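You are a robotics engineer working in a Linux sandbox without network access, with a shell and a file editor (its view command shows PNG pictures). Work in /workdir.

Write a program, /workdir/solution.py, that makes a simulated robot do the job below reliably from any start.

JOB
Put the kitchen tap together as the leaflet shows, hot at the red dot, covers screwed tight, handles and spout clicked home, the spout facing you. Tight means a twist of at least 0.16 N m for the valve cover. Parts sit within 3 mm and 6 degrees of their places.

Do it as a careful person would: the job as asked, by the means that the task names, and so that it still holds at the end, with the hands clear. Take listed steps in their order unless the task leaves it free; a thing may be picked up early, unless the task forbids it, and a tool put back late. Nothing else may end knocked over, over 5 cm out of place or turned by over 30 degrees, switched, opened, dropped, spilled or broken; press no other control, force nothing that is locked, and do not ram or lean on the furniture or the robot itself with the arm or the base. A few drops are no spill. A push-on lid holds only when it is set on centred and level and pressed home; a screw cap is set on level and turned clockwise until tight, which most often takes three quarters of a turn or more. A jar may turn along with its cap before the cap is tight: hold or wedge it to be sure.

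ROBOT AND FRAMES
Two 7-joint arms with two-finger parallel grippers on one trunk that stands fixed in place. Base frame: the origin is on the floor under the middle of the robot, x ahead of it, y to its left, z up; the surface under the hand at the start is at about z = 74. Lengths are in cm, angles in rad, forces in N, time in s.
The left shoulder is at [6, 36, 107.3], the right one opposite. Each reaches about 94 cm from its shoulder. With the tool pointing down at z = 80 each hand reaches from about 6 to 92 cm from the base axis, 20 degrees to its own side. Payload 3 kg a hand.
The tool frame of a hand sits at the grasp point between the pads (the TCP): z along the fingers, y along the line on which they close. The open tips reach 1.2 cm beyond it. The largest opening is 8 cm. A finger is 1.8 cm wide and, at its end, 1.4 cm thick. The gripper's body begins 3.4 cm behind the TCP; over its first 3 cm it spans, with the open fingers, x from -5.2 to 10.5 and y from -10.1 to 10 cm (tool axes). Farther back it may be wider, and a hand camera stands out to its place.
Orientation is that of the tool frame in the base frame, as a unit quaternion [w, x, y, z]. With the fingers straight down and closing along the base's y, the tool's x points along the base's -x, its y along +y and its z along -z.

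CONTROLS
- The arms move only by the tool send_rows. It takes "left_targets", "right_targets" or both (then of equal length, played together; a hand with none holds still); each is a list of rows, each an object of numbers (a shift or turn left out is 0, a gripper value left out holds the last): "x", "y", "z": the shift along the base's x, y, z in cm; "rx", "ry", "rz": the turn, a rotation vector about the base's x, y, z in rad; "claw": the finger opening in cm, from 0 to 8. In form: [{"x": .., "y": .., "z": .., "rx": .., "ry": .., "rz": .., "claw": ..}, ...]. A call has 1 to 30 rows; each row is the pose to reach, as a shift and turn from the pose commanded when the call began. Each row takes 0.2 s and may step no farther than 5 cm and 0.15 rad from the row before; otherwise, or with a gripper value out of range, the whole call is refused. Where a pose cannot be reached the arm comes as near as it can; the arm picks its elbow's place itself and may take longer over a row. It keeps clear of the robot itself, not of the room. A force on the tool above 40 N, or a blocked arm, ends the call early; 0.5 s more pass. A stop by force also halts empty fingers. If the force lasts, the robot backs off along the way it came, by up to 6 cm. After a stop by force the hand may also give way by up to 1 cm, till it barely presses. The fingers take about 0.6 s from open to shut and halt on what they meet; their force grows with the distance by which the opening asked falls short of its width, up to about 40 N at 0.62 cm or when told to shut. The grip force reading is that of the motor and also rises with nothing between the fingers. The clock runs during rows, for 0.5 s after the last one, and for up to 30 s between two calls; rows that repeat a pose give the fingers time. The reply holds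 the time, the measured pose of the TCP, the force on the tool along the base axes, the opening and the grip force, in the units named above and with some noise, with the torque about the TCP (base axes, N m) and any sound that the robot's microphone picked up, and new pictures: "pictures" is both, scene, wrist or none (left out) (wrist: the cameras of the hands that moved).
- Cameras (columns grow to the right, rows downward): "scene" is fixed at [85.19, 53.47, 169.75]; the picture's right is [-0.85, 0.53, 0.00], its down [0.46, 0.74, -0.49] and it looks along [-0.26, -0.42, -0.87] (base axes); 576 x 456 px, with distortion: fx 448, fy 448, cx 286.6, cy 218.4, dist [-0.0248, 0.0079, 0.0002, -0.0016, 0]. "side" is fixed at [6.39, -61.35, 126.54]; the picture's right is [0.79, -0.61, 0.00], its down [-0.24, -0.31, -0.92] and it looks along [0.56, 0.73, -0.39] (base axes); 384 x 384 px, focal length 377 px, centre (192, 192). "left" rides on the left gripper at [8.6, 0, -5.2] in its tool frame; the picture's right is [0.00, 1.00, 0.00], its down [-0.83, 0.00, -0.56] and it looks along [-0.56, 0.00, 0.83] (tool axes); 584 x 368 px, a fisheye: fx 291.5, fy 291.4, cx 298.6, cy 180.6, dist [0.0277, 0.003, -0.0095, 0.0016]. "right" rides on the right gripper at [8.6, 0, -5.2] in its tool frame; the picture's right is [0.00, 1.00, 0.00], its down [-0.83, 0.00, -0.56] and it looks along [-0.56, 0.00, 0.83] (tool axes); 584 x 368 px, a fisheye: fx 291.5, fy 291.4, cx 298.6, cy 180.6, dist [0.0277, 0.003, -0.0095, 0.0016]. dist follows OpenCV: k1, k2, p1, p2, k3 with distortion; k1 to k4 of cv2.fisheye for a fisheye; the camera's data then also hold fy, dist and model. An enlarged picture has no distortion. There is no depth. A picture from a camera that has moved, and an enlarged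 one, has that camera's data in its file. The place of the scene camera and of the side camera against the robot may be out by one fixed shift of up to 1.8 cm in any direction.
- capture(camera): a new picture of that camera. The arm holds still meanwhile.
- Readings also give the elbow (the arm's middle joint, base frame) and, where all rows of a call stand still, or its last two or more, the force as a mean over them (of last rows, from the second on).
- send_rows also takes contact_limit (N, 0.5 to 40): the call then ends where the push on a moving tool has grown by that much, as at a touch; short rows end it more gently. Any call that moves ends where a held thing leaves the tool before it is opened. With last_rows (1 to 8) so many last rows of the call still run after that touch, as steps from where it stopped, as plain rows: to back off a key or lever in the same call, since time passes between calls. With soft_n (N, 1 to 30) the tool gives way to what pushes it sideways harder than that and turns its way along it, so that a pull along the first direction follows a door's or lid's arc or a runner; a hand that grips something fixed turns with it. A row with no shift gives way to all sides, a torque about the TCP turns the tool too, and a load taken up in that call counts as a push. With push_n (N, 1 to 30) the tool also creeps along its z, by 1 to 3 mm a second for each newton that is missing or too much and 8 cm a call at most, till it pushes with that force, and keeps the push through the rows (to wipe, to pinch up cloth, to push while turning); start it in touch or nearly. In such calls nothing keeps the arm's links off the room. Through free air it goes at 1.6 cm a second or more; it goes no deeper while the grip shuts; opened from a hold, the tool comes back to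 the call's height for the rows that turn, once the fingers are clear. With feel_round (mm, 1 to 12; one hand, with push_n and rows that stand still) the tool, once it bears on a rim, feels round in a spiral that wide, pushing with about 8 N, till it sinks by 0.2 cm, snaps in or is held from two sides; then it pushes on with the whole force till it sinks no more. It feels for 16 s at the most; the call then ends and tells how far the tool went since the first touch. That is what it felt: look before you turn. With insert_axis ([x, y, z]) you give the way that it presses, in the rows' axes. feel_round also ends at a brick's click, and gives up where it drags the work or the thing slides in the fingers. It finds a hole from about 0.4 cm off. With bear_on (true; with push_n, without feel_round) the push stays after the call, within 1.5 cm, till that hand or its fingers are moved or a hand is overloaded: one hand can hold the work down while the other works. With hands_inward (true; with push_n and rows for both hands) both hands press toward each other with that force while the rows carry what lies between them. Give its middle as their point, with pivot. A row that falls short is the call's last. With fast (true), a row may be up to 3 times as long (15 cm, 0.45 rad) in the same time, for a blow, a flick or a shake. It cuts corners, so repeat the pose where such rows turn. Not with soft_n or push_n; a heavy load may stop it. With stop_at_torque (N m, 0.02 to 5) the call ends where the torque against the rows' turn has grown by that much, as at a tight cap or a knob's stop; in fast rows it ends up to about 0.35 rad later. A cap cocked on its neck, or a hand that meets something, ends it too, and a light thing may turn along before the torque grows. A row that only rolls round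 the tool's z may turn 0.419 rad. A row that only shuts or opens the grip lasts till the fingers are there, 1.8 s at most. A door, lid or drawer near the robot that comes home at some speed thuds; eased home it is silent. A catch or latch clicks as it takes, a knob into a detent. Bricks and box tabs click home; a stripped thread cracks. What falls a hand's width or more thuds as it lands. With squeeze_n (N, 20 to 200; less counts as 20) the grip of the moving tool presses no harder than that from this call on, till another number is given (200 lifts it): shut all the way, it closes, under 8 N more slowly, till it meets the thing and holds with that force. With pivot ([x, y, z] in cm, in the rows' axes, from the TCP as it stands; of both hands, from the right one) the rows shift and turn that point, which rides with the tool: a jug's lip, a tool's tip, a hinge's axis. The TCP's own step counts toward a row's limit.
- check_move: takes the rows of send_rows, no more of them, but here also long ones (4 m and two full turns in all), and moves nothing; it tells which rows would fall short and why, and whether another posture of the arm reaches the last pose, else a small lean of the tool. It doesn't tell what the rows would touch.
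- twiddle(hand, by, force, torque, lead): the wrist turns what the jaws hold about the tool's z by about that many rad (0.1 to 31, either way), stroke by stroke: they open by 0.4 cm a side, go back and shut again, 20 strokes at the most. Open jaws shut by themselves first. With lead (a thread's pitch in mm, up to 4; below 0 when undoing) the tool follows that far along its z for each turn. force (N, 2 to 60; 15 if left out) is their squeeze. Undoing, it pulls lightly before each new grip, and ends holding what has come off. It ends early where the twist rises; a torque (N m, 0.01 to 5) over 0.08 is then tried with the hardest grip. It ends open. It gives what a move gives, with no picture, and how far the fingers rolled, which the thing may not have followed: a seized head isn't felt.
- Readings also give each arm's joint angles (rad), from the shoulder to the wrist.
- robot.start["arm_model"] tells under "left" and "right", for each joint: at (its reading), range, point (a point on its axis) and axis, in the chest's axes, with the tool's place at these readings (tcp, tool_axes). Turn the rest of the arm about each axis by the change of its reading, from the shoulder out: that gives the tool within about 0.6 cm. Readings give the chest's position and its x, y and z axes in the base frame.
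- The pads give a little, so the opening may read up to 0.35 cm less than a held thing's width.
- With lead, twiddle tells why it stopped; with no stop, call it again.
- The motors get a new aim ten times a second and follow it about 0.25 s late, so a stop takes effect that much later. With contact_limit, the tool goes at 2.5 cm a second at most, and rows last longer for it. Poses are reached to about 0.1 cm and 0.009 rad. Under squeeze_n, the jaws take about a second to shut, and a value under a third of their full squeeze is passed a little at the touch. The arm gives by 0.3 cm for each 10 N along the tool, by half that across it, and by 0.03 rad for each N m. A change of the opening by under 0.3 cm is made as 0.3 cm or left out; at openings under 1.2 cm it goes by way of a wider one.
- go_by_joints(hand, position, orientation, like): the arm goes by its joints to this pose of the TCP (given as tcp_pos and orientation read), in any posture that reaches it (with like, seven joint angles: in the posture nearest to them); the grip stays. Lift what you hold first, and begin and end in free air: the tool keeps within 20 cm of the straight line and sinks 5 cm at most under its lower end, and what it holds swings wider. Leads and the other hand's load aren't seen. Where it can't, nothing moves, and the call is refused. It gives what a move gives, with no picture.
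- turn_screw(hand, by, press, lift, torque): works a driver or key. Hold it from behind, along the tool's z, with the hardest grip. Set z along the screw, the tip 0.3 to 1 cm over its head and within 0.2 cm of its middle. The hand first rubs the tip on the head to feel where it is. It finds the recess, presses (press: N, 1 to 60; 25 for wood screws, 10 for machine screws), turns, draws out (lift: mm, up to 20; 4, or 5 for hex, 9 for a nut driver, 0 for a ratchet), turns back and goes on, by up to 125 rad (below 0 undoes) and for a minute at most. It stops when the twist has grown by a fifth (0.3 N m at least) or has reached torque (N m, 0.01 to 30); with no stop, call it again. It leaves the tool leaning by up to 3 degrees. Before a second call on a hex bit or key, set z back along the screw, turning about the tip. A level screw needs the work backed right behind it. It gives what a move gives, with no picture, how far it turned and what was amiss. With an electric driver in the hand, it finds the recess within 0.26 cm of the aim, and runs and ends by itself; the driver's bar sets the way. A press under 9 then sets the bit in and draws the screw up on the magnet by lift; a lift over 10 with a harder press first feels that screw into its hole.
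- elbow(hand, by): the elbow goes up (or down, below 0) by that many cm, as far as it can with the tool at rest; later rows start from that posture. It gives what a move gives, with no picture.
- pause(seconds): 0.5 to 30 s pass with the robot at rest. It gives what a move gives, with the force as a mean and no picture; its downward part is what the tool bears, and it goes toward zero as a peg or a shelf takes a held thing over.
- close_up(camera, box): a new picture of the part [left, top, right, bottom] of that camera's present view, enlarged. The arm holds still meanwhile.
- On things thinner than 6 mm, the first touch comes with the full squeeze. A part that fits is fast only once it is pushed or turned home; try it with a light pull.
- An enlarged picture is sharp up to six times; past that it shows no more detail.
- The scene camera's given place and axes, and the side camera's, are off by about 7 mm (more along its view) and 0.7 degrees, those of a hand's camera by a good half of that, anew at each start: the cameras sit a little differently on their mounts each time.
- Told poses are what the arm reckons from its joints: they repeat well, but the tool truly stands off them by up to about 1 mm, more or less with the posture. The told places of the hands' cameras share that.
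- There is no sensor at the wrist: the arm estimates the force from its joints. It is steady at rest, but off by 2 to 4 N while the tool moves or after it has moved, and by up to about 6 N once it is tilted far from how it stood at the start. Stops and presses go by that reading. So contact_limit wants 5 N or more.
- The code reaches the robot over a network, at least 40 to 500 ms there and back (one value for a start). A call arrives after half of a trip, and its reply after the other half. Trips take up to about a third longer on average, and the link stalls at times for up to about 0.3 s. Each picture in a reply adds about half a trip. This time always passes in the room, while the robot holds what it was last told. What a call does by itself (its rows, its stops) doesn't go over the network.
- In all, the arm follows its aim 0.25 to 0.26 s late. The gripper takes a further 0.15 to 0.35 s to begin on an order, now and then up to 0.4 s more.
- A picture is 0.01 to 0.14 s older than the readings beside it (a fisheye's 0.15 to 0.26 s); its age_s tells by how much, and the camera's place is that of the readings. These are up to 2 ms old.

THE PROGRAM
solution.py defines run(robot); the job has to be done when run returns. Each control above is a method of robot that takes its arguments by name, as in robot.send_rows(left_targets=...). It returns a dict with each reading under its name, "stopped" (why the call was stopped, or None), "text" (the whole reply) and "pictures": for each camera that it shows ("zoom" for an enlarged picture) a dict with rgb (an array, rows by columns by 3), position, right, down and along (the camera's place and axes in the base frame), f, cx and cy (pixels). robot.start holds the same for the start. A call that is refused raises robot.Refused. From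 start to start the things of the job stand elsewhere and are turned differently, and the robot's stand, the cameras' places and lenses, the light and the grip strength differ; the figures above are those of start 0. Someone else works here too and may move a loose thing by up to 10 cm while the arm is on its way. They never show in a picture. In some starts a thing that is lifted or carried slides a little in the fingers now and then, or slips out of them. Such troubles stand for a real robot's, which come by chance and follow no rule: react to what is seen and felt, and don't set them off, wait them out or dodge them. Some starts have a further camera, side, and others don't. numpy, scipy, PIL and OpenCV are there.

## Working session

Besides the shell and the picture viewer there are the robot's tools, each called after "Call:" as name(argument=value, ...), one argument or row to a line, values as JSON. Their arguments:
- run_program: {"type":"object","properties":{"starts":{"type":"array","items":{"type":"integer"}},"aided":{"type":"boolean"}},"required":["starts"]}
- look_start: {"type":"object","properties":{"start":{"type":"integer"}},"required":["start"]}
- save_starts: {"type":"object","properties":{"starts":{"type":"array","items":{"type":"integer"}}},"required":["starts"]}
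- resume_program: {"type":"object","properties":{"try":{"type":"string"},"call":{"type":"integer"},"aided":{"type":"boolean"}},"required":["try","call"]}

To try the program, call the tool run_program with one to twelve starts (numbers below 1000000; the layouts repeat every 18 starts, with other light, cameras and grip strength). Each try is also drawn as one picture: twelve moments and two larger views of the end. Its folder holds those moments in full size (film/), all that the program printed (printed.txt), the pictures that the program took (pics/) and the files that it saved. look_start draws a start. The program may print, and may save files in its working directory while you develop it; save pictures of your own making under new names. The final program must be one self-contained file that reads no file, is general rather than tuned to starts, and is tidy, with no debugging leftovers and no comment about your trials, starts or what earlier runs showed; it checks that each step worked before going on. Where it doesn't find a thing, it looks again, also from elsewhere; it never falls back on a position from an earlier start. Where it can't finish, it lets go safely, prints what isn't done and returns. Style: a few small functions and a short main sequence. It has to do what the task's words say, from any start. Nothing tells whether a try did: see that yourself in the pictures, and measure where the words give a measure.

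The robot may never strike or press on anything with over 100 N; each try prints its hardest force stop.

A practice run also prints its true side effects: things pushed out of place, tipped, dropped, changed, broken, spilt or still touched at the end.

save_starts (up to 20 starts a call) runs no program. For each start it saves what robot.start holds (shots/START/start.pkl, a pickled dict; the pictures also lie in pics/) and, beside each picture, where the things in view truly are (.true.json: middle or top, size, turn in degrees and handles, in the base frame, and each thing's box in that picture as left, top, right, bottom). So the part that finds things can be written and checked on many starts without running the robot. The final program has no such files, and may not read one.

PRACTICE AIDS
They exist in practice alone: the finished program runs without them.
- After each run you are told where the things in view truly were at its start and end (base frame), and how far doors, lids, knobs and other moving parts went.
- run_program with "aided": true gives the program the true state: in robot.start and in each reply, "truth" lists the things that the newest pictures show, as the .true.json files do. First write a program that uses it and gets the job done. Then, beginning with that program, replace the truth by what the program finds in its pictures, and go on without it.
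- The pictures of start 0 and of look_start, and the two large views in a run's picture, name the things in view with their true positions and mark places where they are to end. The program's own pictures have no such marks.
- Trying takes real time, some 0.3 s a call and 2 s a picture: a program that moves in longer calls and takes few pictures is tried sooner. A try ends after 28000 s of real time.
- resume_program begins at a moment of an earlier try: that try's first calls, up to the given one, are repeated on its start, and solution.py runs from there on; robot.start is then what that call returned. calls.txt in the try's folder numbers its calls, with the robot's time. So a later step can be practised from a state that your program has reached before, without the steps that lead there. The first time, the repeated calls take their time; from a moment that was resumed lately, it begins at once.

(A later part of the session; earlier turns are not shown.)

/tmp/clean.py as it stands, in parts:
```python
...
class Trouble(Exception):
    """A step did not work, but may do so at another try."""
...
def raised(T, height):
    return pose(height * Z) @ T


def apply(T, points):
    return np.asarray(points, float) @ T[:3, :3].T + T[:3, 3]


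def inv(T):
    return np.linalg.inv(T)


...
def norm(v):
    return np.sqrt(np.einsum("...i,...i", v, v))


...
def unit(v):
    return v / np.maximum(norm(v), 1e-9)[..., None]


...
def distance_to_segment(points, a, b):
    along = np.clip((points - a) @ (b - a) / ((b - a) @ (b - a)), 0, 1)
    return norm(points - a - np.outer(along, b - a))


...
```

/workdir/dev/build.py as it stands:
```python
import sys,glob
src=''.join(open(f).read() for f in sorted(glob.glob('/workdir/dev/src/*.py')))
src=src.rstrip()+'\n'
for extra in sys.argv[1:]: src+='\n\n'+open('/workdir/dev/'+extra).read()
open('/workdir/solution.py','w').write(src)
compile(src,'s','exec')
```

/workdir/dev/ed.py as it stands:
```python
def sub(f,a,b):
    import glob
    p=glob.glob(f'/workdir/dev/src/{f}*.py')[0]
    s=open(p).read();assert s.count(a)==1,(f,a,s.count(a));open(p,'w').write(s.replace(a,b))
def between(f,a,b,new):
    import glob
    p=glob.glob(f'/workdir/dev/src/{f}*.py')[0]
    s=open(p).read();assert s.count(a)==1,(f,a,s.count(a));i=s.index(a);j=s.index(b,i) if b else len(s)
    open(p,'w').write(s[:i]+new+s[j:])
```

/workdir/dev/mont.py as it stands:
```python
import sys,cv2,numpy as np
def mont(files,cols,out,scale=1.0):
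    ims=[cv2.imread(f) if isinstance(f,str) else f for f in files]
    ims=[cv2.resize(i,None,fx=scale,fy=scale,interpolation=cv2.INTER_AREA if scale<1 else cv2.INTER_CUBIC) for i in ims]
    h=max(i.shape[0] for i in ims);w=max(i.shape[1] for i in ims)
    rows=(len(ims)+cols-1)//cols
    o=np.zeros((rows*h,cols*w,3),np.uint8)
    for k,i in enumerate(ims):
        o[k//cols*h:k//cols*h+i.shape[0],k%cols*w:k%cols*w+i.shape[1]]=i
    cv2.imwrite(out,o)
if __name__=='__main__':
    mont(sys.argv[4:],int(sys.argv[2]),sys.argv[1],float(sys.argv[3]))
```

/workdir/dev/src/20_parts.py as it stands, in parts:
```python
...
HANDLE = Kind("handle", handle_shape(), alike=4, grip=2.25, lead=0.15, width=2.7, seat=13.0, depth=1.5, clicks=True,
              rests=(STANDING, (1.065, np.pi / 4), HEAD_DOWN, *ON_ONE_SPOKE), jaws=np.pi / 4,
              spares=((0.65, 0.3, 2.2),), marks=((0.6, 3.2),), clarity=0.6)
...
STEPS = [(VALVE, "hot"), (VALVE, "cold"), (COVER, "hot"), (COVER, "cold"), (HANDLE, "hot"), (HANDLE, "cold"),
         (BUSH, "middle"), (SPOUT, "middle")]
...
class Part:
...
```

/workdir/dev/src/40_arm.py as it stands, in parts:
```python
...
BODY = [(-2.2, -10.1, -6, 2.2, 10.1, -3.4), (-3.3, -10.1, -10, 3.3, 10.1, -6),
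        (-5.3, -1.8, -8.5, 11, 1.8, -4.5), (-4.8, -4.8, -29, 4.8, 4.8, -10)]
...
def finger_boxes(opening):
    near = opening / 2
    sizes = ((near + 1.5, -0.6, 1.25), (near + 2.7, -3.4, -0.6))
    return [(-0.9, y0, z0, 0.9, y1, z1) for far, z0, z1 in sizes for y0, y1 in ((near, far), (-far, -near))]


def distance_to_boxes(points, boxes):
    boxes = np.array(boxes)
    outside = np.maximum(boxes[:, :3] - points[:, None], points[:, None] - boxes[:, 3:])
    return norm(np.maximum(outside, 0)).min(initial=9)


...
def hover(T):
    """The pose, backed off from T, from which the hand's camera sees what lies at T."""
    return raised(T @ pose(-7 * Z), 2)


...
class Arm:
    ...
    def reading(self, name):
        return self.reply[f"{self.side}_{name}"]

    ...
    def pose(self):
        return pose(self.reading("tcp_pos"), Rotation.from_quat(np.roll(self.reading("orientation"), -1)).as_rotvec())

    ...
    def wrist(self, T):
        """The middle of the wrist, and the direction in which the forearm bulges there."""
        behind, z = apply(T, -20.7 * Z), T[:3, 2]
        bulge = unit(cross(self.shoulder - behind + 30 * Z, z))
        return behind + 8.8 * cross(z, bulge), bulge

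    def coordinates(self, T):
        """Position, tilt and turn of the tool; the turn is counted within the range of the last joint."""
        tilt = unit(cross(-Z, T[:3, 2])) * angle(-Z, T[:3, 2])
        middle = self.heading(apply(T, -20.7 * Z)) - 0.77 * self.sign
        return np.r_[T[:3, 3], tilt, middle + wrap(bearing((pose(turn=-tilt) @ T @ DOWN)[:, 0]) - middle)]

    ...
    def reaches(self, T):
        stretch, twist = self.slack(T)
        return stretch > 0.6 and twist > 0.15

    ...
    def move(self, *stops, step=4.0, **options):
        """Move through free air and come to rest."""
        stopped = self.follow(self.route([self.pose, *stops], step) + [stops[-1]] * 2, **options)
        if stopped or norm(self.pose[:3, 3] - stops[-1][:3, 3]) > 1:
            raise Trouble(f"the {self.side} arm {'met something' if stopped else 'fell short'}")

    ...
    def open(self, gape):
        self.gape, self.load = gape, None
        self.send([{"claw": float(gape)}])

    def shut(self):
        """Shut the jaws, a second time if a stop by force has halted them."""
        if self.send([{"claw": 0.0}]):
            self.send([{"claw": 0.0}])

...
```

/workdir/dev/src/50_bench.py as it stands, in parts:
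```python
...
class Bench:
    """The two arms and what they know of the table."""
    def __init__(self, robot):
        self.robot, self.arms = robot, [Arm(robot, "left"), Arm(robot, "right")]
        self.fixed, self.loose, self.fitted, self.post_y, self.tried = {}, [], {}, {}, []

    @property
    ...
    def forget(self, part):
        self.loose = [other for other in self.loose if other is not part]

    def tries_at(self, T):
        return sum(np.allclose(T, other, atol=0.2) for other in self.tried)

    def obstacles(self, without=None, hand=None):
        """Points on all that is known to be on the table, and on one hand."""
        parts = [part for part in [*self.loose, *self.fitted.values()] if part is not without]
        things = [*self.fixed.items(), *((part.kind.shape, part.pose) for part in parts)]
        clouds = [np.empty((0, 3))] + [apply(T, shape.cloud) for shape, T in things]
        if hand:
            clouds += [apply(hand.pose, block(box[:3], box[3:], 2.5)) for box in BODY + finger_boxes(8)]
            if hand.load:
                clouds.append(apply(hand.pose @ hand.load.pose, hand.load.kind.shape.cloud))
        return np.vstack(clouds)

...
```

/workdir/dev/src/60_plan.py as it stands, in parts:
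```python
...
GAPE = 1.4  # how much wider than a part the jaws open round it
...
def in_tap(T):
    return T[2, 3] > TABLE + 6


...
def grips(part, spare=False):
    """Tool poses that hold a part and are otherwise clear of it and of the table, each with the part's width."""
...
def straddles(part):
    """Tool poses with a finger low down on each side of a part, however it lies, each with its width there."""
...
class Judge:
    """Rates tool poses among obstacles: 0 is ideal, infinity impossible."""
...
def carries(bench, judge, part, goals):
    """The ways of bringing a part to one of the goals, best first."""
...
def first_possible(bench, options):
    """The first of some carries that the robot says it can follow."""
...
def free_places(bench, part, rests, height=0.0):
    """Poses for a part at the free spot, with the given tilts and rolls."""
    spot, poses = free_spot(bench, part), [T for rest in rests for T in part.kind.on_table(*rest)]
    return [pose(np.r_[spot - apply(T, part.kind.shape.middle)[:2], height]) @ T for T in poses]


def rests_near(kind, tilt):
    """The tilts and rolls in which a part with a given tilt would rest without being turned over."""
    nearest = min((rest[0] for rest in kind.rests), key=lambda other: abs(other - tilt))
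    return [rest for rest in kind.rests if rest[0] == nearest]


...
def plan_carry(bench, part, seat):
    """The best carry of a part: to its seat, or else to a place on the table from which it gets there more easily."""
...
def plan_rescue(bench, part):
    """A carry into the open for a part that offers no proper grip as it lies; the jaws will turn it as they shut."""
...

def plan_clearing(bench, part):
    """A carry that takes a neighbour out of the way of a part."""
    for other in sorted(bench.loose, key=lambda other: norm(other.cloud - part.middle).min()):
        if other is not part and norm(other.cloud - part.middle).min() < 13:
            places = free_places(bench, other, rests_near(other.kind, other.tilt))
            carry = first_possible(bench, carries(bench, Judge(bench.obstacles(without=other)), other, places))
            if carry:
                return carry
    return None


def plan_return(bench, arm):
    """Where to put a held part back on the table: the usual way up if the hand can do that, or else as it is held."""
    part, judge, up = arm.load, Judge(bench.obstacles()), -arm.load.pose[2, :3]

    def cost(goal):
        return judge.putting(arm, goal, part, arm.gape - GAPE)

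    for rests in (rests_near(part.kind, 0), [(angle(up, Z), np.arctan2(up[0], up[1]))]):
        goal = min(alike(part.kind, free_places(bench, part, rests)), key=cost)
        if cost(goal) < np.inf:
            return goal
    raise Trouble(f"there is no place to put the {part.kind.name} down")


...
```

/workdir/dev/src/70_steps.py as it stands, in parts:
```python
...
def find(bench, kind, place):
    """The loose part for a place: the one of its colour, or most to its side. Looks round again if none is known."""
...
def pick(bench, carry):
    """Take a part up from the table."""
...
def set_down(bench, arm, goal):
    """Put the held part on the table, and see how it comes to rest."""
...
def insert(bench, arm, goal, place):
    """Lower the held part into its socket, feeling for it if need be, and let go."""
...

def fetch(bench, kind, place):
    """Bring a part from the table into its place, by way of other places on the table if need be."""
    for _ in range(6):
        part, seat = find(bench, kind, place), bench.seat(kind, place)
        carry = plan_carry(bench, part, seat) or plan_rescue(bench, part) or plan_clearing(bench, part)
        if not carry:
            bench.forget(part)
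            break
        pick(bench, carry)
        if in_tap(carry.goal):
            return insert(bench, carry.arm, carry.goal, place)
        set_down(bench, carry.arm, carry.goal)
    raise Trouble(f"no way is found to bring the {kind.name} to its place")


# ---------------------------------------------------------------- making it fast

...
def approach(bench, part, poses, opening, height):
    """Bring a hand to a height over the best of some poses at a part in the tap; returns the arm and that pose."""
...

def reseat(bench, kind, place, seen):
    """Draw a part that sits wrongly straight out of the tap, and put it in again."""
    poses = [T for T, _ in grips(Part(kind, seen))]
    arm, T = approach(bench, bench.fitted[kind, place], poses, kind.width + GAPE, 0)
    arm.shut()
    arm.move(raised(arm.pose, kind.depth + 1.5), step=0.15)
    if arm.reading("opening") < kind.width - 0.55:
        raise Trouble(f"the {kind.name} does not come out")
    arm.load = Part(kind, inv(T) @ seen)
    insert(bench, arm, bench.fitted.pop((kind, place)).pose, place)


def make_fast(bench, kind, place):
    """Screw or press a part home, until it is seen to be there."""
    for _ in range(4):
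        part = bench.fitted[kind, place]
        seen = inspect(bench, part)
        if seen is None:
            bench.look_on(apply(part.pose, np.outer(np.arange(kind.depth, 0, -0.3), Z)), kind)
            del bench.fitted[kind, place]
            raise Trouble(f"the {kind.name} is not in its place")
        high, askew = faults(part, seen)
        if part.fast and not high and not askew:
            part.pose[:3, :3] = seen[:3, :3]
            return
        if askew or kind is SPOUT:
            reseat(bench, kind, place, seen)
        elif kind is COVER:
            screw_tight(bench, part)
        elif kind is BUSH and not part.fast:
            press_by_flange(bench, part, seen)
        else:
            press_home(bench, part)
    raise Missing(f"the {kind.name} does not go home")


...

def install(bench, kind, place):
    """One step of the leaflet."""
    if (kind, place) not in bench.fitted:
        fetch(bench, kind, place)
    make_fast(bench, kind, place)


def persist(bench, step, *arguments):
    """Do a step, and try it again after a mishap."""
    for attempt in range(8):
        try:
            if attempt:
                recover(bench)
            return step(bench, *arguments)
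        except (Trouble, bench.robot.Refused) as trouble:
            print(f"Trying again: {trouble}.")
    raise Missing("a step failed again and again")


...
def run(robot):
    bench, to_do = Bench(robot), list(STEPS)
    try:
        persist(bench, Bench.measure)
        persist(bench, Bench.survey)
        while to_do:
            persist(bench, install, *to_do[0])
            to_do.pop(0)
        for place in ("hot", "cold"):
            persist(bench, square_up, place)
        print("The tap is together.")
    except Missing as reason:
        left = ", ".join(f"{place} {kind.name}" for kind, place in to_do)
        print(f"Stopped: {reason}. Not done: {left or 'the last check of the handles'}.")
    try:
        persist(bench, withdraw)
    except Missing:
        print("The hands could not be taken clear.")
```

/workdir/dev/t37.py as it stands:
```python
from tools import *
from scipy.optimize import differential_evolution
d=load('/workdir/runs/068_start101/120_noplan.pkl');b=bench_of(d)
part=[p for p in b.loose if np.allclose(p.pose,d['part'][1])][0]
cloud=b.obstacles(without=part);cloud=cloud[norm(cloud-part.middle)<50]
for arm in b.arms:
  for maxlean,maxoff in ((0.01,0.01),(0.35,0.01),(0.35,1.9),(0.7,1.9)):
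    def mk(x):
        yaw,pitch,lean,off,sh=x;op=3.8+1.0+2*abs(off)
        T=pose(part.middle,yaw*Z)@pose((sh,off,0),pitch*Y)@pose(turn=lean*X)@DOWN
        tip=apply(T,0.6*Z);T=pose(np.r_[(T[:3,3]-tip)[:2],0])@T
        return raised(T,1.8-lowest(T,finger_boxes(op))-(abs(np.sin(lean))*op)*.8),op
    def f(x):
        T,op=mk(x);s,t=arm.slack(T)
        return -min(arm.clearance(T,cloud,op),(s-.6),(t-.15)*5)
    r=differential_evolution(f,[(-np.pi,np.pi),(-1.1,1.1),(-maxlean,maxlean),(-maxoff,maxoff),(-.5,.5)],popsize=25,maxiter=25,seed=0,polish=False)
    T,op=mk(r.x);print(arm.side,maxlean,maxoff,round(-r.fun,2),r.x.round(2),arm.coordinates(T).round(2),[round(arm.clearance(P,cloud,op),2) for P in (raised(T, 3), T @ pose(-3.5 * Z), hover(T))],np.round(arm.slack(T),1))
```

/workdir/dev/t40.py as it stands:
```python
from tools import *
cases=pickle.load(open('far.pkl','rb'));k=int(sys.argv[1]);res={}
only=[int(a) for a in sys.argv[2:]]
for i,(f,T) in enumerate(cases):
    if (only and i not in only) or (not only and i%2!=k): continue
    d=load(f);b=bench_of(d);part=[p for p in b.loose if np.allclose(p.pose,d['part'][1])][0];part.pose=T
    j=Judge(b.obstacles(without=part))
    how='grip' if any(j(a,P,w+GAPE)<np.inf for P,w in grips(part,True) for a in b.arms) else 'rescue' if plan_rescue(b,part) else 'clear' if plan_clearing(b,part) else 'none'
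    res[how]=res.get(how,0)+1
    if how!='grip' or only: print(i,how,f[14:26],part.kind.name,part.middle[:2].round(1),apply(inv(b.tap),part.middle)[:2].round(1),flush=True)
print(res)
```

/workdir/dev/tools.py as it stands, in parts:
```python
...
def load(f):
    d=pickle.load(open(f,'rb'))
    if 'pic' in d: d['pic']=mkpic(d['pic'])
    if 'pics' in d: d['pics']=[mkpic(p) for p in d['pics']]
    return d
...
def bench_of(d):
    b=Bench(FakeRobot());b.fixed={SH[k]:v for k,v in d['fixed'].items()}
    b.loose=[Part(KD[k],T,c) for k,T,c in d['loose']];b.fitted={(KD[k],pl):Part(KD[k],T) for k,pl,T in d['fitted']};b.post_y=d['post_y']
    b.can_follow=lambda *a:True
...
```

```bash
cd /workdir/dev; cat tools.py | head -60; cat > t41.py <<'E'
from tools import *
d=load('/workdir/runs/068_start101/120_noplan.pkl');b=bench_of(d)
part=[p for p in b.loose if np.allclose(p.pose,d['part'][1])][0]
print(list((k.name,p) for k,p in b.fitted))
for drop in ([],[(HANDLE,'hot')]):
    for k in drop: del b.fitted[k]
    j=Judge(b.obstacles(without=part))
    g=[(j(a,P,w+GAPE),a.side,a.coordinates(P).round(2)) for P,w in grips(part,True) for a in b.arms]
    g=sorted([x for x in g if x[0]<np.inf],key=lambda x:x[0]);print(drop,len(g),g[:2])
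    r=plan_rescue(b,part);print(r and (r.cost,r.arm.coordinates(r.take).round(2)))
E
timeout 500 python3 t41.py 2>&1 | cut -c1-300
```

```text
import sys,glob,json,pickle,cv2,numpy as np
sys.path.insert(0,'/workdir/dev')
from mont import mont
np.set_printoptions(precision=3,suppress=True,linewidth=160)
def source(): return ''.join(open(f).read() for f in sorted(glob.glob('/workdir/dev/src/*.py')))
import types
S=types.ModuleType('S');sys.modules['S']=S
for f in sorted(glob.glob('/workdir/dev/src/*.py')): exec(compile(open(f).read(),f,'exec'),S.__dict__)
globals().update({k:v for k,v in S.__dict__.items() if not k.startswith('__')})
def overlay(pic,items,scale=1,text=None):
    im=cv2.resize(pic.rgb[...,::-1].copy(),None,fx=scale,fy=scale,interpolation=cv2.INTER_CUBIC)
    for shape,T in items:
        for u,v in (pic.project(apply(T,shape.outline(T,pic.eye)[0]))+.5)*scale-.5:
            if abs(u)<5000 and abs(v)<5000: cv2.circle(im,(int(u*16),int(v*16)),14,(0,255,0),-1,cv2.LINE_AA,4)
    if text: cv2.putText(im,text,(5,22),0,.7,(0,255,255),2)
    return im
def loadpic(path):
    d=json.load(open(path.replace('.png','.json')));d={k:(np.array(v) if isinstance(v,list) else v) for k,v in d.items()}
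    d['rgb']=cv2.imread(path)[...,::-1].copy();return d
def mkpic(d):
    p=Picture.__new__(Picture);p.__dict__.update(d);p.smooth=cv2.GaussianBlur(p.rgb.astype(np.float32),(0,0),1.0);p.fields={};return p
def load(f):
    d=pickle.load(open(f,'rb'))
    if 'pic' in d: d['pic']=mkpic(d['pic'])
    if 'pics' in d: d['pics']=[mkpic(p) for p in d['pics']]
    return d
KINDS=(VALVE,COVER,HANDLE,BUSH,SPOUT)
SH={k.name:k.shape for k in KINDS};SH.update({k:v for k,v in S.__dict__.items() if isinstance(v,Shape)})
KD={k.name:k for k in KINDS}
def sq(im,n=584):
    s=n/max(im.shape[:2]);im=cv2.resize(im,None,fx=s,fy=s);o=np.zeros((n,n,3),np.uint8);o[:im.shape[0],:im.shape[1]]=im[:n,:n];return o

class FakeRobot:
    Refused=RuntimeError
    start=pickle.load(open('/workdir/shots/0/start.pkl','rb'))
def bench_of(d):
    b=Bench(FakeRobot());b.fixed={SH[k]:v for k,v in d['fixed'].items()}
    b.loose=[Part(KD[k],T,c) for k,T,c in d['loose']];b.fitted={(KD[k],pl):Part(KD[k],T) for k,pl,T in d['fitted']};b.post_y=d['post_y']
    b.can_follow=lambda *a:True
    return b
[('valve', 'hot'), ('valve', 'cold'), ('cover', 'hot'), ('cover', 'cold'), ('handle', 'hot'), ('handle', 'cold')]
[] 0 []
None
[(Kind(name='handle', shape=<S.Shape object at 0x7f6ddfbb2210>, alike=4, grip=2.25, lead=0.15, width=2.7, seat=13.0, depth=1.5, rests=((0, 0), (1.065, 0.7853981633974483), (3.141592653589793, 0), (0.84, 0.2617993877991494), (0.84, -0.2617993877991494)), jaws=0.7853981633974483, bend=0.0, spares=((0.
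(np.float64(6.280868664335367), array([88.39, 16.85, 77.02, -0.45, -0.28,  0.  , -3.48]))
```

```bash
cd /workdir/dev; cat > t42.py <<'E'
from tools import *
d=load('/workdir/runs/068_start101/120_noplan.pkl');b=bench_of(d)
part=[p for p in b.loose if np.allclose(p.pose,d['part'][1])][0]
cloud=b.obstacles(without=part);cloud=cloud[norm(cloud-part.middle)<45]
arm=b.arms[0]
def parts(T,op):
    local,(wrist,bulge)=apply(inv(T),cloud),arm.wrist(T)
    g=[distance_to_boxes(local,[B]) for B in BODY[:3]]+[distance_to_segment(local,-13*Z,-25*Z).min()-4.8,distance_to_boxes(local,[(-2.8,0,-14,2.8,8.5,-10)]),distance_to_boxes(local,finger_boxes(op))]
    forearm = wrist + 20 * unit(arm.shoulder + 30 * Z - wrist)
    for end in (wrist, wrist + 8.5 * bulge): g.append(distance_to_segment(cloud,end,forearm).min()-7)
    return np.array(g)
out=[]
for T,w in list(grips(part,True))+list(straddles(part)):
    if arm.reaches(T) and arm.reaches(raised(T,4.5)) and arm.reaches(hover(T)):
        g=parts(T,w+GAPE)
        if g.min()>-1.2:
            way=[parts(P,w+GAPE).min() for P in (raised(T, 3), T @ pose(-3.5 * Z), hover(T))]
            out.append((min(g.min(),min(way)),arm.coordinates(T).round(2),g.round(1),np.round(way,1),round(w,1)))
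out.sort(key=lambda o:-o[0])
for o in out[:8]: print(*o)
E
timeout 500 python3 t42.py 2>&1 | cut -c1-300
```

```text
0.0 [88.64 16.94 76.72 -0.76 -0.39  0.    1.72] [0.  0.  2.7 4.5 2.1 1.3 0.  2. ] [0.3 0.  1.8] 3.6
0.0 [88.48 17.6  76.72 -0.76 -0.39  0.    1.72] [0.  0.  2.3 4.7 2.6 1.3 0.7 2.3] [0.2 0.1 2.4] 3.6
0.0 [88.64 16.94 76.72 -0.76 -0.39  0.   -1.42] [0.  0.  0.  4.5 4.1 1.3 0.  2. ] [0.  0.  1.8] 3.6
0.0 [88.48 17.6  76.72 -0.76 -0.39  0.   -1.42] [0.  0.  0.  4.7 4.3 1.3 0.7 2.3] [0.  0.  2.4] 3.6
-0.23500758857493675 [88.01 17.36 76.93 -0.61 -0.31  0.   -0.63] [ 0.4  0.1  0.   5.7  5.   2.  -0.2  1.2] [0.  0.1 0.1] 3.7
-0.5594864630202387 [88.19 17.51 75.82 -0.69 -0.4   0.   -1.05] [ 0.   0.   0.   3.9  5.   1.3 -0.6  0.6] [0.  0.  0.4] 3.4
-0.5873333103439728 [88.86 16.29 76.71 -0.76 -0.39  0.   -1.42] [ 0.   0.   0.   4.4  3.9  1.1 -0.6  1.8] [0.2 0.  1.2] 3.5
-0.5873333103439817 [88.86 16.29 76.71 -0.76 -0.39  0.    1.72] [ 0.   0.   3.2  4.4  1.7  1.1 -0.6  1.8] [0.2 0.  1.2] 3.5
```

```bash
cd /workdir/dev; cat m_resume.py; cat dbg.py; grep -n "without=" src/*.py | cut -c1-150; ls ../runs/068_start101/*.pkl | tail -12; tail -30 ../runs/068_start101/log.txt | cut -c1-170
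```

```text
# practice only: go on from a saved state of the bench
_CASES=[('054_start91',222,'112_noplan','',1),('054_start97',149,'064_noplan','',1),('047_start73',91,'017_noplan','',1),
('037_start60',92,'016_noplan','',1),('037_start62',356,'123_noplan','',1),('054_start99',262,'120_plan','fit',2),('054_start90',315,'156_plan','forget',1),
('047_start65',233,'092_noplan','',1)]
def _run(robot):
    now=robot._r.start['time_s']
    def when(c): return abs(now-[float(l.split()[1]) for l in open(f'/workdir/runs/{c[0]}/calls.txt') if l.split()[0]==str(c[1])][0])
    run_,call,state,how,steps=min(_CASES,key=when);print('The case',run_,call)
    d=_pk.load(open(f'/workdir/runs/{run_}/{state}.pkl','rb'));KD={k.name:k for k in KINDS}
    robot._r.start['pictures']={s:robot.capture(camera=s)['pictures'][s] for s in ('left','right')}
    b=Bench(robot);b.fixed={globals()[k]:v for k,v in d['fixed'].items()};b.post_y=d['post_y']
    b.loose=[Part(KD[k],T,c) for k,T,c in d['loose'] if not(how and np.allclose(T,d['part'][1]))]
    b.fitted={(KD[k],pl):Part(KD[k],T,fast=True) for k,pl,T in d['fitted']}
    for a,m,t in zip(b.arms,d['mounts'],d['tints']): a.mount,a.table_tint=m,t
    todo=[s for s in STEPS if s not in b.fitted][:steps]
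    if how=='fit': b.fitted[todo[0]]=Part(todo[0][0],d['args'][0])
    else: recover(b)
    try:
        for step in todo: persist(b,install,*step)
    except Missing as m: print('Stopped',m)
    print('The steps are done.')
import json, pickle as _pk, time as _time, sys as _sys
np.set_printoptions(precision=2, suppress=True, linewidth=170)
KINDS=(VALVE,COVER,HANDLE,BUSH,SPOUT)
_N=[0];_TRUTH=[None];_T0=[0]
def _xyz(T): return np.round(np.r_[T[:3,3],np.degrees(angle(T[:3,2],Z)),np.degrees(bearing(T[:3,0]))],2)
def _save(name,obj):
    _N[0]+=1;_pk.dump(obj,open(f'{_N[0]:03d}_{name}.pkl','wb'))
def _pic(p): return dict(rgb=p.rgb,fisheye=p.fisheye,focal=p.focal,centre=p.centre,dist=p.dist,told=p.told,pose=p.pose)
def _name(shape):
    for k in KINDS:
        if k.shape.cloud is shape.cloud: return k.name
    return [k for k,v in globals().items() if v is shape][0]
def _state(b): return dict(fixed={_name(k):v for k,v in b.fixed.items()},loose=[(p.kind.name,p.pose,p.colour) for p in b.loose],fitted=[(k[0].name,k[1],p.pose) for k,p in b.fitted.items()],post_y=b.post_y,mounts=[a.mount for a in b.arms],tints=[a.table_tint for a in b.arms])
def _truth_of(name,near):
    c=[t for t in _TRUTH[0] or [] if name in t['name'].split()[-1]]
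    return min(c,key=lambda t:norm(np.array(t['centre'])-near)) if c else None
def _wrap(name,post,pre=lambda *a:None):
    f=globals()[name]
    def g(*a,**k):
        t=_time.process_time();pre(*a);r=f(*a,**k);post(r,round(_time.process_time()-t,1),*a);return r
    globals()[name]=g
def _p_rec(r,t,picture,things,pixel,kinds,reach):
    s,p=r;print('   recognise',_N[0]+1,round(s,2),p.kind.name,p.colour,_xyz(p.pose),'cpu',t)
    _save('rec',dict(pic=_pic(picture),things=things,pixel=pixel,reach=reach,kind=p.kind.name,pose=p.pose,score=s))
_wrap('recognise',_p_rec)
def _p_out(r,t,pictures,kind,spots):
    print('LEDGE',_N[0]+1,kind.name,round(r[0],2),_xyz(r[1]),'cpu',t);_save('ledge',dict(pics=[_pic(p) for p in pictures],kind=kind.name,pose=r[1],score=r[0],spots=spots))
_wrap('find_by_outline',_p_out)
_wrap('place_outline',lambda r,t,*a: print('   outline',a[2],round(r[0],2),_xyz(r[1])))
_refine=refine
def refine(pictures,shape,T,spread,*a,**k):
    s,U=_refine(pictures,shape,T,spread,*a,**k)
    who=_sys._getframe(1).f_code.co_name
    if who=='settle': who=_sys._getframe(2).f_code.co_name
    if who=='<genexpr>': who=_sys._getframe(3).f_code.co_name
    if who=='settle': who=_sys._getframe(4).f_code.co_name
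    if who not in ('recognise','sight_tap'):
        _save('fit',dict(pics=[_pic(p) for p in pictures],kind=_name(shape),pose=U,guess=T,score=s,spread=spread,who=who))
        print('   fit',_N[0],who,_name(shape),round(s,2),_xyz(U))
    return s,U
def _p_plan(r,t,b,part,*a):
    c=lambda T:np.round(r.arm.coordinates(T)[[0,1,2,3,4,6]],1)
    print('PLAN',_T0[0],part.kind.name,part.colour,_xyz(part.pose)[:4].round(1),r and (r.arm.side,round(r.width,1),c(r.take),c(r.goal@inv(r.part.pose)@r.take),round(np.degrees(angle(r.goal[:3,2],Z)))),'cpu',t)
    _save('plan' if r else 'noplan',dict(_state(b),part=(part.kind.name,part.pose),args=a))
_wrap('plan_rescue',lambda r,t,b,p: (print('RESCUE'),_p_plan(r,t,b,p)));_wrap('plan_carry',_p_plan);_wrap('plan_clearing',_p_plan)
_wrap('plan_touch',lambda r,t,*a: print('  touch',_sys._getframe(3).f_code.co_name,r[0].side,np.round(r[0].coordinates(r[1]),1)))
_B=[0]
def _p_load(r,t,arm,ok=None):
    L=arm.load;D=L.pose@inv(_B[0]);t=_truth_of(L.kind.name,apply(arm.pose,L.middle));d=L.middle-apply(_B[0],L.kind.shape.middle)
    big=norm(d)>.12 or norm(rotvec(D))>.04 or r is False
    tr=t and (apply(inv(arm.pose),t['centre'])-L.middle,t['tilt'],round(np.degrees(angle((arm.pose@L.pose)[:3,2],Z))))
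    print('  LOAD' if big or tr and (norm(tr[0])>.2 or abs(tr[1]-tr[2])>2) else '   load',r is not False,arm.reading('opening'),d,rotvec(D),'true-fit',tr)
_wrap('check_load',_p_load,lambda arm:_B.__setitem__(0,arm.load.pose.copy()))
_wrap('sight_spout',lambda r,t,b,arm,g:_p_load(True,t,arm),lambda b,arm,g:_B.__setitem__(0,arm.load.pose.copy()))
_wrap('socket_shift',lambda r,t,*a: print('  shift',r[:3,3]))
_wrap('inspect',lambda r,t,b,p: print('  seen',p.kind.name,p.fast,None if r is None else (round(float(r[2,3]-p.pose[2,3]),2),round(np.degrees(rotvec(r@inv(p.pose))[2])))))
_wrap('push',lambda r,t,arm,T,beyond,limit,*a: print('  push',limit,'left',round(r,2),'off',arm.pose[:2,3]-T[:2,3],'F',arm.reading('ft_force'),bool(arm.reply['stopped'])))
class _Spy:
    def __init__(s,r): s._r=r;s.n=0
    def __getattr__(s,name):
        f=getattr(s._r,name)
        if not callable(f) or name=='Refused': return f
        def g(**k):
            s.n+=1;r=f(**k);_TRUTH[0]=r.get('truth') or _TRUTH[0];_T0[0]=f"#{s.n}"
            odd=[l[:70] for l in r['text'].split('\n') if l.startswith('heard') or (name=='twiddle' or 'feel_round' in k) and not l.startswith(('left_','right_','chest','time_s','stop','strokes')) and 'joints allow' not in l]
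            if r.get('stopped') and 'changed by as much as was asked' not in r['stopped']: odd.append('STOP '+r['stopped'].split('): ')[-1][:60])
            if 'left_elbow' in r:
                sides=[x for x in ('left','right') if x+'_targets' in k or k.get('hand')==x]
                for x in sides: open('joints.txt','a').write(json.dumps([s.n,x,r[x+'_tcp_pos'],r[x+'_elbow'],r[x+'_joint angles']],default=lambda a:a.tolist())+'\n')
            if name=='check_move': odd=[f'{a}: {b}'[:140] for a,b in r.items() if 'fall short' in a]
            if odd: print('  #',s.n,name[:7],r.get('time_s'),*odd)
            return r
        return g
def _log():
    import builtins
    log=open('log.txt','w');real=builtins.print
    def tee(*a,**k):
        real(*a,file=log,flush=True)
        if str(a[0]).startswith(('Trying','Stopped','The ')): real(*a)
    globals()['print']=tee
_run=run
def run(robot):
    _log();_run(_Spy(robot));print('cpu',round(_time.process_time()))
_survey=Bench.survey
def survey(b,number=0):
    print('SURVEY',number);_survey(b,number);_save('state',_state(b))
    print('  loose',[(p.kind.name,p.colour,*np.round(p.middle[:2],1).tolist()) for p in b.loose])
Bench.survey=survey
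src/50_bench.py:54:    def obstacles(self, without=None, hand=None):
src/60_plan.py:122:    cloud, enough = bench.obstacles(without=part)[:, :2], part.kind.shape.radius + 14
src/60_plan.py:145:    kind, judge = part.kind, Judge(bench.obstacles(without=part))
src/60_plan.py:162:    judge, spot, options = Judge(bench.obstacles(without=part)), free_spot(bench, part), []
src/60_plan.py:179:            carry = first_possible(bench, carries(bench, Judge(bench.obstacles(without=other)), other, places))
src/60_plan.py:201:    judge = Judge(bench.obstacles(without=part))
src/70_steps.py:46:        if arm.clearance(part.pose @ grip, bench.obstacles(without=part), arm.gape) < 0.1:
../runs/068_start101/135_rec.pkl
../runs/068_start101/136_noplan.pkl
../runs/068_start101/137_noplan.pkl
../runs/068_start101/138_noplan.pkl
../runs/068_start101/139_rec.pkl
../runs/068_start101/140_noplan.pkl
../runs/068_start101/141_noplan.pkl
../runs/068_start101/142_noplan.pkl
../runs/068_start101/143_rec.pkl
../runs/068_start101/144_noplan.pkl
../runs/068_start101/145_noplan.pkl
../runs/068_start101/146_noplan.pkl
RESCUE
PLAN #249 bush  [88.9 16.2 74.   0. ] None cpu 2.4
PLAN #249 bush  [88.9 16.2 74.   0. ] None cpu 0.0
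Trying again: no way is found to bring the bush to its place.
   recognise 131 1.4 bush  [88.85 16.29 74.    0.    9.17] cpu 1.6
PLAN #256 bush  [88.8 16.3 74.   0. ] None cpu 3.0
RESCUE
PLAN #256 bush  [88.8 16.3 74.   0. ] None cpu 2.5
PLAN #256 bush  [88.8 16.3 74.   0. ] None cpu 0.0
Trying again: no way is found to bring the bush to its place.
   recognise 135 1.38 bush  [88.87 16.29 74.    0.   -2.3 ] cpu 1.7
PLAN #263 bush  [88.9 16.3 74.   0. ] None cpu 3.4
RESCUE
PLAN #263 bush  [88.9 16.3 74.   0. ] None cpu 2.5
PLAN #263 bush  [88.9 16.3 74.   0. ] None cpu 0.0
Trying again: no way is found to bring the bush to its place.
   recognise 139 1.39 bush  [88.87 16.29 74.    0.    9.17] cpu 1.8
PLAN #270 bush  [88.9 16.3 74.   0. ] None cpu 3.0
RESCUE
PLAN #270 bush  [88.9 16.3 74.   0. ] None cpu 2.4
PLAN #270 bush  [88.9 16.3 74.   0. ] None cpu 0.0
Trying again: no way is found to bring the bush to its place.
   recognise 143 1.39 bush  [88.85 16.29 74.    0.    2.29] cpu 1.5
PLAN #277 bush  [88.8 16.3 74.   0. ] None cpu 3.1
RESCUE
PLAN #277 bush  [88.8 16.3 74.   0. ] None cpu 2.4
PLAN #277 bush  [88.8 16.3 74.   0. ] None cpu 0.0
Trying again: no way is found to bring the bush to its place.
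Stopped: a step failed again and again. Not done: middle bush, middle spout.
cpu 97
```

```bash
cd /workdir/dev; cp -r src src_bak_068; cat > e1.py <<'E'
from ed import *
sub('50','def obstacles(self, without=None, hand=None):','def obstacles(self, without=(), hand=None):')
sub('50','if part is not without]','if part not in without]')
sub('50','''        self.fixed, self.loose, self.fitted, self.post_y, self.tried = {}, [], {}, {}, []
''','''        self.fixed, self.loose, self.fitted, self.post_y = {}, [], {}, {}
        self.to_do, self.tried = list(STEPS), []
''')
import glob
for f in ('60','70'):
    p=glob.glob(f'src/{f}*.py')[0];s=open(p).read().replace('without=part)','without=[part])');open(p,'w').write(s)
between('60','def plan_clearing','def plan_return','''def plan_shift(bench, part):
    """A carry that takes a part into the open as it lies."""
    places = free_places(bench, part, rests_near(part.kind, part.tilt))
    return first_possible(bench, carries(bench, Judge(bench.obstacles(without=[part])), part, places))


def plan_clearing(bench, part):
    """A carry that takes a neighbour out of the way of a part."""
    for other in sorted(bench.loose, key=lambda other: norm(other.cloud - part.middle).min()):
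        carry = other is not part and norm(other.cloud - part.middle).min() < 13 and plan_shift(bench, other)
        if carry:
            return carry
    return None


def barring_handle(bench, part):
    """The place of a fitted handle but for which a hand would get at a part, if there is one."""
    for (kind, place), handle in bench.fitted.items():
        if kind is HANDLE and bench.tries_at(bench.seat(kind, place)) < 3:
            judge, takes = Judge(bench.obstacles(without=[part, handle])), [*grips(part, spare=True), *straddles(part)]
            if any(judge(arm, T, width + GAPE) < np.inf for (T, width), arm in product(takes, bench.arms)):
                return place
    return None


''')
between('70','def fetch','# ---------------------------------------------------------------- making it fast','''def make_way(bench, part):
    """Take off a handle that bars the way to a part, bring the part into the open, and put the handle on again."""
    place = barring_handle(bench, part)
    if not place:
        bench.forget(part)
        raise Trouble(f"no hand gets at the {part.kind.name}")
    bench.tried.append(bench.seat(HANDLE, place))
    bench.to_do.insert(0, (HANDLE, place))
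    arm = take_out(bench, HANDLE, place, bench.fitted[HANDLE, place].pose)
    set_down(bench, arm, plan_return(bench, arm))
    carry = plan_shift(bench, part) or plan_rescue(bench, part)
    if carry:
        pick(bench, carry)
        set_down(bench, carry.arm, carry.goal)
    install_next(bench)


def fetch(bench, kind, place):
    """Bring a part from the table into its place, by way of other places on the table if need be."""
    for _ in range(6):
        part, seat = find(bench, kind, place), bench.seat(kind, place)
        carry = plan_carry(bench, part, seat) or plan_rescue(bench, part) or plan_clearing(bench, part)
        if not carry:
            make_way(bench, part)
            continue
        pick(bench, carry)
        if in_tap(carry.goal):
            return insert(bench, carry.arm, carry.goal, place)
        set_down(bench, carry.arm, carry.goal)
    raise Trouble(f"no way is found to bring the {kind.name} to its place")


''')
between('70','def reseat','def make_fast','''def take_out(bench, kind, place, seen):
    """Draw a part straight out of the tap; returns the arm that holds it."""
    poses = [T for T, _ in grips(Part(kind, seen))]
    arm, T = approach(bench, bench.fitted[kind, place], poses, kind.width + GAPE, 0)
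    arm.shut()
    arm.move(raised(arm.pose, kind.depth + 1.5), step=0.15)
    if arm.reading("opening") < kind.width - 0.55:
        raise Trouble(f"the {kind.name} does not come out")
    arm.load = Part(kind, inv(T) @ seen)
    del bench.fitted[kind, place]
    return arm


''')
sub('70','            reseat(bench, kind, place, seen)\n','            insert(bench, take_out(bench, kind, place, seen), part.pose, place)\n')
between('70','def install(','def persist','''def install_next(bench):
    """Do the first step of the leaflet that is not done."""
    step = bench.to_do[0]
    if step not in bench.fitted:
        fetch(bench, *step)
    make_fast(bench, *step)
    bench.to_do.remove(step)


''')
sub('70','    bench, to_do = Bench(robot), list(STEPS)\n','    bench = Bench(robot)\n')
sub('70','''        while to_do:
            persist(bench, install, *to_do[0])
            to_do.pop(0)
''','''        while bench.to_do:
            persist(bench, install_next)
''')
sub('70','for kind, place in to_do)','for kind, place in bench.to_do)')
E
python3 e1.py; grep -n "without=" src/*.py | cut -c1-150; grep -n "PLAN #2[0-4]" ../runs/068_start101/log.txt | cut -c1-150
sed -i 's/without=part)/without=[part])/g' t40.py t41.py t42.py t32.py t37.py
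python3 - <<'E'
s=open('/workdir/dev/m_resume.py').read()
s=s.replace("        for step in todo: persist(b,install,*step)\n","        b.to_do=todo\n        while b.to_do: persist(b,install_next)\n")
open('/workdir/dev/m_resume.py','w').write(s)
E
```

```text
src/50_bench.py:55:    def obstacles(self, without=(), hand=None):
src/60_plan.py:122:    cloud, enough = bench.obstacles(without=[part])[:, :2], part.kind.shape.radius + 14
src/60_plan.py:145:    kind, judge = part.kind, Judge(bench.obstacles(without=[part]))
src/60_plan.py:162:    judge, spot, options = Judge(bench.obstacles(without=[part])), free_spot(bench, part), []
src/60_plan.py:177:    return first_possible(bench, carries(bench, Judge(bench.obstacles(without=[part])), part, places))
src/60_plan.py:193:            judge, takes = Judge(bench.obstacles(without=[part, handle])), [*grips(part, spare=True), *straddles(part)]
src/60_plan.py:215:    judge = Judge(bench.obstacles(without=[part]))
src/70_steps.py:46:        if arm.clearance(part.pose @ grip, bench.obstacles(without=[part]), arm.gape) < 0.1:
133:PLAN #201 handle cold [ 66.1 -14.4  74.    0. ] ('right', 2.7, array([ 66.1, -14.4,  76.4,   0.1,  -0. ,   1.4]), array([74.5,  1.4, 89.4,  0.1, -
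154:PLAN #224 bush  [86.3 24.3 74.   0. ] ('left', 3.3, array([86.3, 24.5, 77.1, -0.2, -0.1, -1.2]), array([51. ,  0.1, 77.1, -0.3, -0.1, -1.3]), 0) c
163:PLAN #235 bush  [88.9 16.3 74.   0. ] None cpu 3.3
165:PLAN #235 bush  [88.9 16.3 74.   0. ] None cpu 2.5
166:PLAN #235 bush  [88.9 16.3 74.   0. ] None cpu 0.0
169:PLAN #242 bush  [88.9 16.3 74.   0. ] None cpu 3.2
171:PLAN #242 bush  [88.9 16.3 74.   0. ] None cpu 3.3
172:PLAN #242 bush  [88.9 16.3 74.   0. ] None cpu 0.0
175:PLAN #249 bush  [88.9 16.2 74.   0. ] None cpu 2.9
177:PLAN #249 bush  [88.9 16.2 74.   0. ] None cpu 2.4
178:PLAN #249 bush  [88.9 16.2 74.   0. ] None cpu 0.0
```

```bash
cd /workdir/dev; cat > e2.py <<'E'
from ed import *
between('60','def barring_handle','def plan_return','''def within_grasp(bench, part, without=()):
    """Whether some hand gets at a part at all, were the given others not there."""
    judge, takes = Judge(bench.obstacles(without=[part, *without])), [*grips(part, spare=True), *straddles(part)]
    return any(judge(arm, T, width + GAPE) < np.inf for (T, width), arm in product(takes, bench.arms))


def barring_handle(bench, part):
    """The place of the fitted handle that keeps the hands from a part, if one does."""
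    for (kind, place), handle in bench.fitted.items():
        if kind is HANDLE and bench.tries_at(bench.seat(kind, place)) < 3:
            if not within_grasp(bench, part) and within_grasp(bench, part, without=[handle]):
                return place
    return None


''')
E
python3 e2.py; python3 - <<'E'
s=open('/workdir/dev/m_resume.py').read()
s=s.replace("_CASES=[","_CASES=[('068_start101',235,'120_noplan','',1),")
open('/workdir/dev/m_resume.py','w').write(s)
E
sed -n 154,166p ../runs/068_start101/log.txt | cut -c1-150; grep -E "^23[4-6] " ../runs/068_start101/calls.txt | cut -c1-150;  python3 build.py dbg.py m_resume.py
```

```text
PLAN #224 bush  [86.3 24.3 74.   0. ] ('left', 3.3, array([86.3, 24.5, 77.1, -0.2, -0.1, -1.2]), array([51. ,  0.1, 77.1, -0.3, -0.1, -1.3]), 0) cpu 0
   fit 113 check_place bush 1.22 [86.34 24.31 74.    0.    2.3 ]
   fit 114 check_place bush 1.21 [86.34 24.31 74.    0.   -4.58]
   fit 115 check_place bush 1.21 [ 86.34  24.31  74.     0.   -11.45]
   fit 116 check_place bush 0.07 [ 87.13  24.51  74.     0.   -16.05]
   fit 117 check_place bush 0.07 [87.13 24.5  74.    0.   -9.18]
   fit 118 check_place bush 0.06 [ 87.15  24.53  74.     0.   -13.76]
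Trying again: the bush is not where it was.
   recognise 119 1.34 bush  [88.91 16.29 74.    0.   -0.01] cpu 1.7
PLAN #235 bush  [88.9 16.3 74.   0. ] None cpu 3.3
RESCUE
PLAN #235 bush  [88.9 16.3 74.   0. ] None cpu 2.5
PLAN #235 bush  [88.9 16.3 74.   0. ] None cpu 0.0
234 646.2 s capture
235 646.8 s close_up
236 655.5 s send_rows
```

Call:
resume_program(
  try="068_start101",
  call=235,
)

```text
start 101: the program ran to its end; ended at 890 s after 95 calls; force stops 0; side effects: none; picture: runs/070_start101/film.png
truly, at the start (base frame, cm): hot tap valve middle [63.8, 29.1, 77.0], turned 56.0 degrees; cold tap valve middle [53.5, 7.3, 77.0], turned -71.0 degrees; spout bush middle [86.3, 24.4, 75.4], turned -80.0 degrees; valve cover middle [82.7, 45.9, 75.3], turned -98.0 degrees; hot tap handle middle [58.1, -3.6, 75.6], turned -24.0 degrees; valve cover middle [74.9, 39.2, 75.3], turned -154.0 degrees; cold tap handle middle [66.1, -14.3, 75.6], turned 36.0 degrees; tap spout middle [82.2, -16.2, 75.2], turned -124.0 degrees
truly, at the end (base frame, cm): hot tap valve middle [74.5, 16.5, 85.5], turned 29.0 degrees; cold tap valve middle [74.5, 1.5, 85.5], turned -30.0 degrees; spout bush middle [74.6, 9.0, 83.3], turned 54.0 degrees; valve cover middle [74.5, 16.5, 85.1], turned -151.0 degrees; hot tap handle middle [74.5, 16.5, 88.6], turned 0.0 degrees; valve cover middle [74.5, 1.5, 85.1], turned -178.0 degrees; cold tap handle middle [74.5, 1.5, 88.6], turned 0.0 degrees; tap spout middle [82.2, -16.2, 75.2], turned -124.0 degrees; tap leaflet middle [102.6, 13.9, 87.3], turned -91.0 degrees
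The case 068_start101 235
The steps are done.
```

```bash
cd /workdir; grep -v "^   fit" runs/070_start101/log.txt | cut -c1-190
```

```text
The case 068_start101 235
PLAN #6 bush  [88.9 16.3 74.   0. ] None cpu 4.3
RESCUE
PLAN #6 bush  [88.9 16.3 74.   0. ] None cpu 2.4
PLAN #6 bush  [88.9 16.3 74.   0. ] None cpu 0.0
  touch take_out left [74.5 16.5 89.4 -0.  -0.   0.  -0.8]
  # 12 send_ro 681.5 heard: pop
   load True 2.69 [-0.   -0.04  0.08] [ 0.   -0.   -0.01] true-fit None
  push 6 left -0.0 off [ 0.05 -0.05] F [0.8, 0.4, 2.1] True
   recognise 6 1.08 handle hot [51.02  0.01 74.    0.   43.52] cpu 2.1
RESCUE
PLAN #23 bush  [88.9 16.3 74.   0. ] ('left', np.float64(3.8), array([88.4, 16.8, 77. , -0.4, -0.3, -3.5]), array([ 44.5, -18.5,  77. ,   0.3,  -0.4,  -1.9]), 0) cpu 2.1
  LOAD True 3.36 [-0.01 -0.1  -0.1 ] [ 0.   -0.    0.02] true-fit None
  push 6 left 0.05 off [-0.04 -0.1 ] F [-1.5, -1.0, 2.8] False
   recognise 16 1.42 bush  [ 44.98 -18.07  74.     0.     7.34] cpu 2.8
PLAN #44 handle hot [51.  0. 74.  0.] ('left', 2.7, array([51. ,  0. , 76.4, -0. ,  0. , -1.6]), array([74.5, 16.5, 89.4, -0. , -0. , -0.8]), 0) cpu 0.4
   load True 2.7 [-0.02 -0.04  0.06] [-0.   -0.   -0.01] true-fit None
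  shift [ 0.05 -0.02  0.  ]
  push 8 left 0.06 off [0.04 0.02] F [-0.5, 0.5, 1.4] True
  # 60 send_ro 798.7 heard: snap
  push 30 left -0.07 off [ 0.02 -0.02] F [-0.7, 0.7, 3.9] True
  seen handle True (0.03, -1)
PLAN #65 bush  [ 45.  -18.1  74.    0. ] ('left', 3.3, array([ 45. , -18.1,  77.1,  -0. ,   0. ,  -1.7]), array([74.5,  9. , 84.9, -0. , -0. , -0.8]), 0) cpu 3.1
  LOAD True 3.23 [ 0.07 -0.1  -0.05] [0.   0.   0.01] true-fit None
  shift [ 0.01 -0.02  0.  ]
  push 8 left 2.04 off [ 0.06 -0.01] F [-0.7, -1.7, 2.7] True
  # 81 send_ro 858.9 the left tool went since the first touch: [-0.12, -0.13, -1.05] STOP it sank and bears again, or is held from two sides; the comm
  seen bush False (1.01, 2)
  touch press_by_flange left [74.5  9.  85.4 -0.  -0.   0.  -0.9]
  push 30 left -0.02 off [ 0.09 -0.03] F [-2.0, -1.2, 6.1] True
  seen bush True (0.14, -4)
The steps are done.
cpu 29
```

View /workdir/runs/070_start101/film.png

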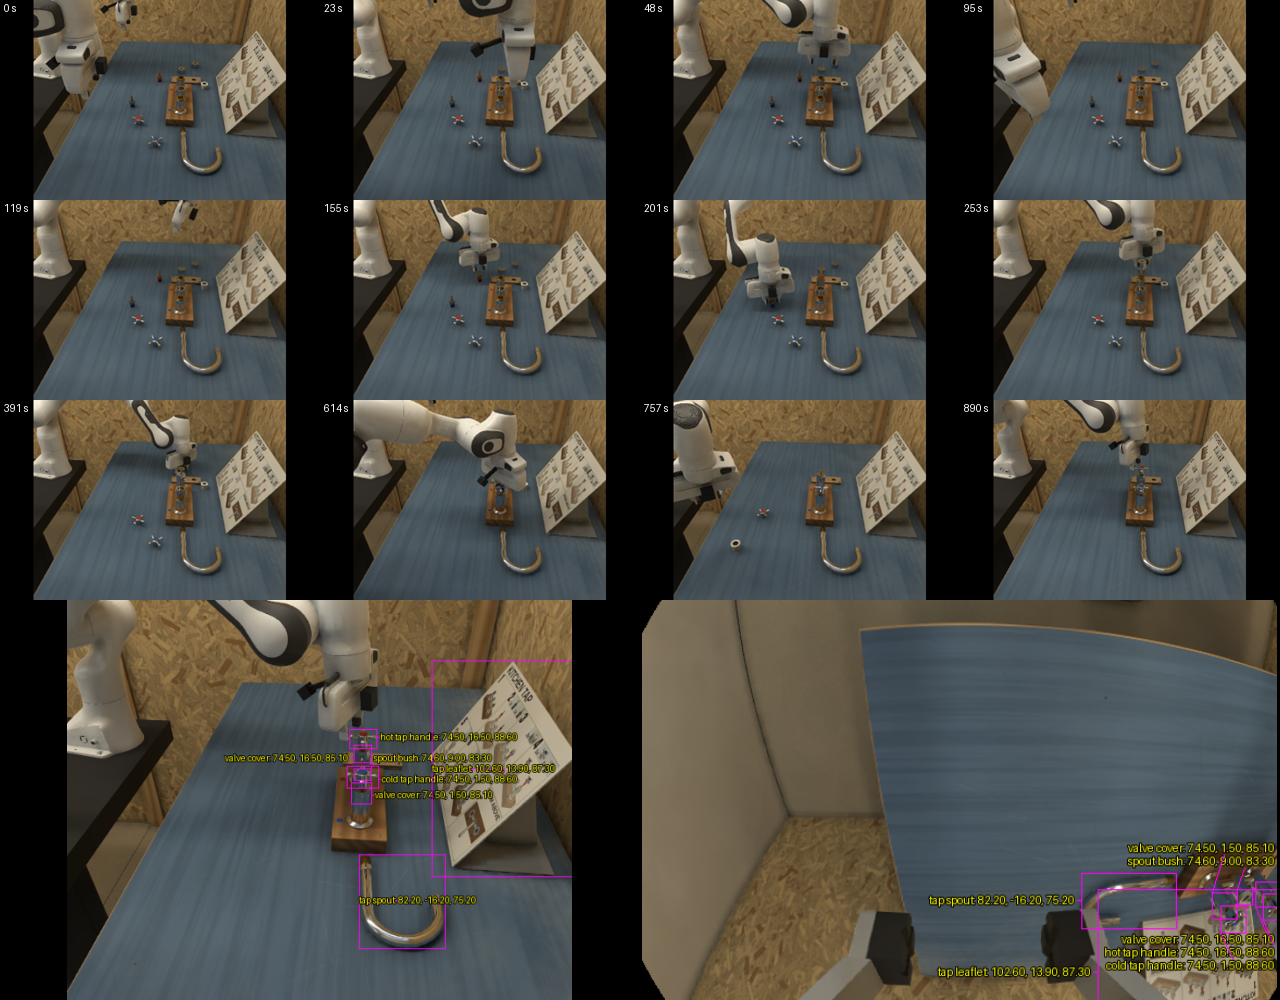

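```bash
cd /workdir/dev; python3 build.py dbg.py; ls *.py | tr '\n' ' '
```

```text
build.py dbg.py e1.py e2.py ed.py fit0.py jl.py kin.py lg.py lib0.py m1.py m2.py m3.py m4.py m5.py m_b.py m_drop.py m_fall.py m_h.py m_ledge.py m_none.py m_p1.py m_post.py m_re.py m_re2.py m_resume.py m_settle.py m_skew.py m_sq.py m_survey.py m_turn.py mont.py ok.py pk.py t1.py t10.py t11.py t12.py t13.py t14.py t15.py t16.py t17.py t18.py t19.py t2.py t20.py t21.py t22.py t23.py t24.py t25.py t26.py t27.py t28.py t3.py t30.py t31.py t32.py t33.py t34.py t35.py t36.py t37.py t38.py t39.py t4.py t40.py t41.py t42.py t5.py t6.py t7.py t8.py t9.py tools.py v.py 
```

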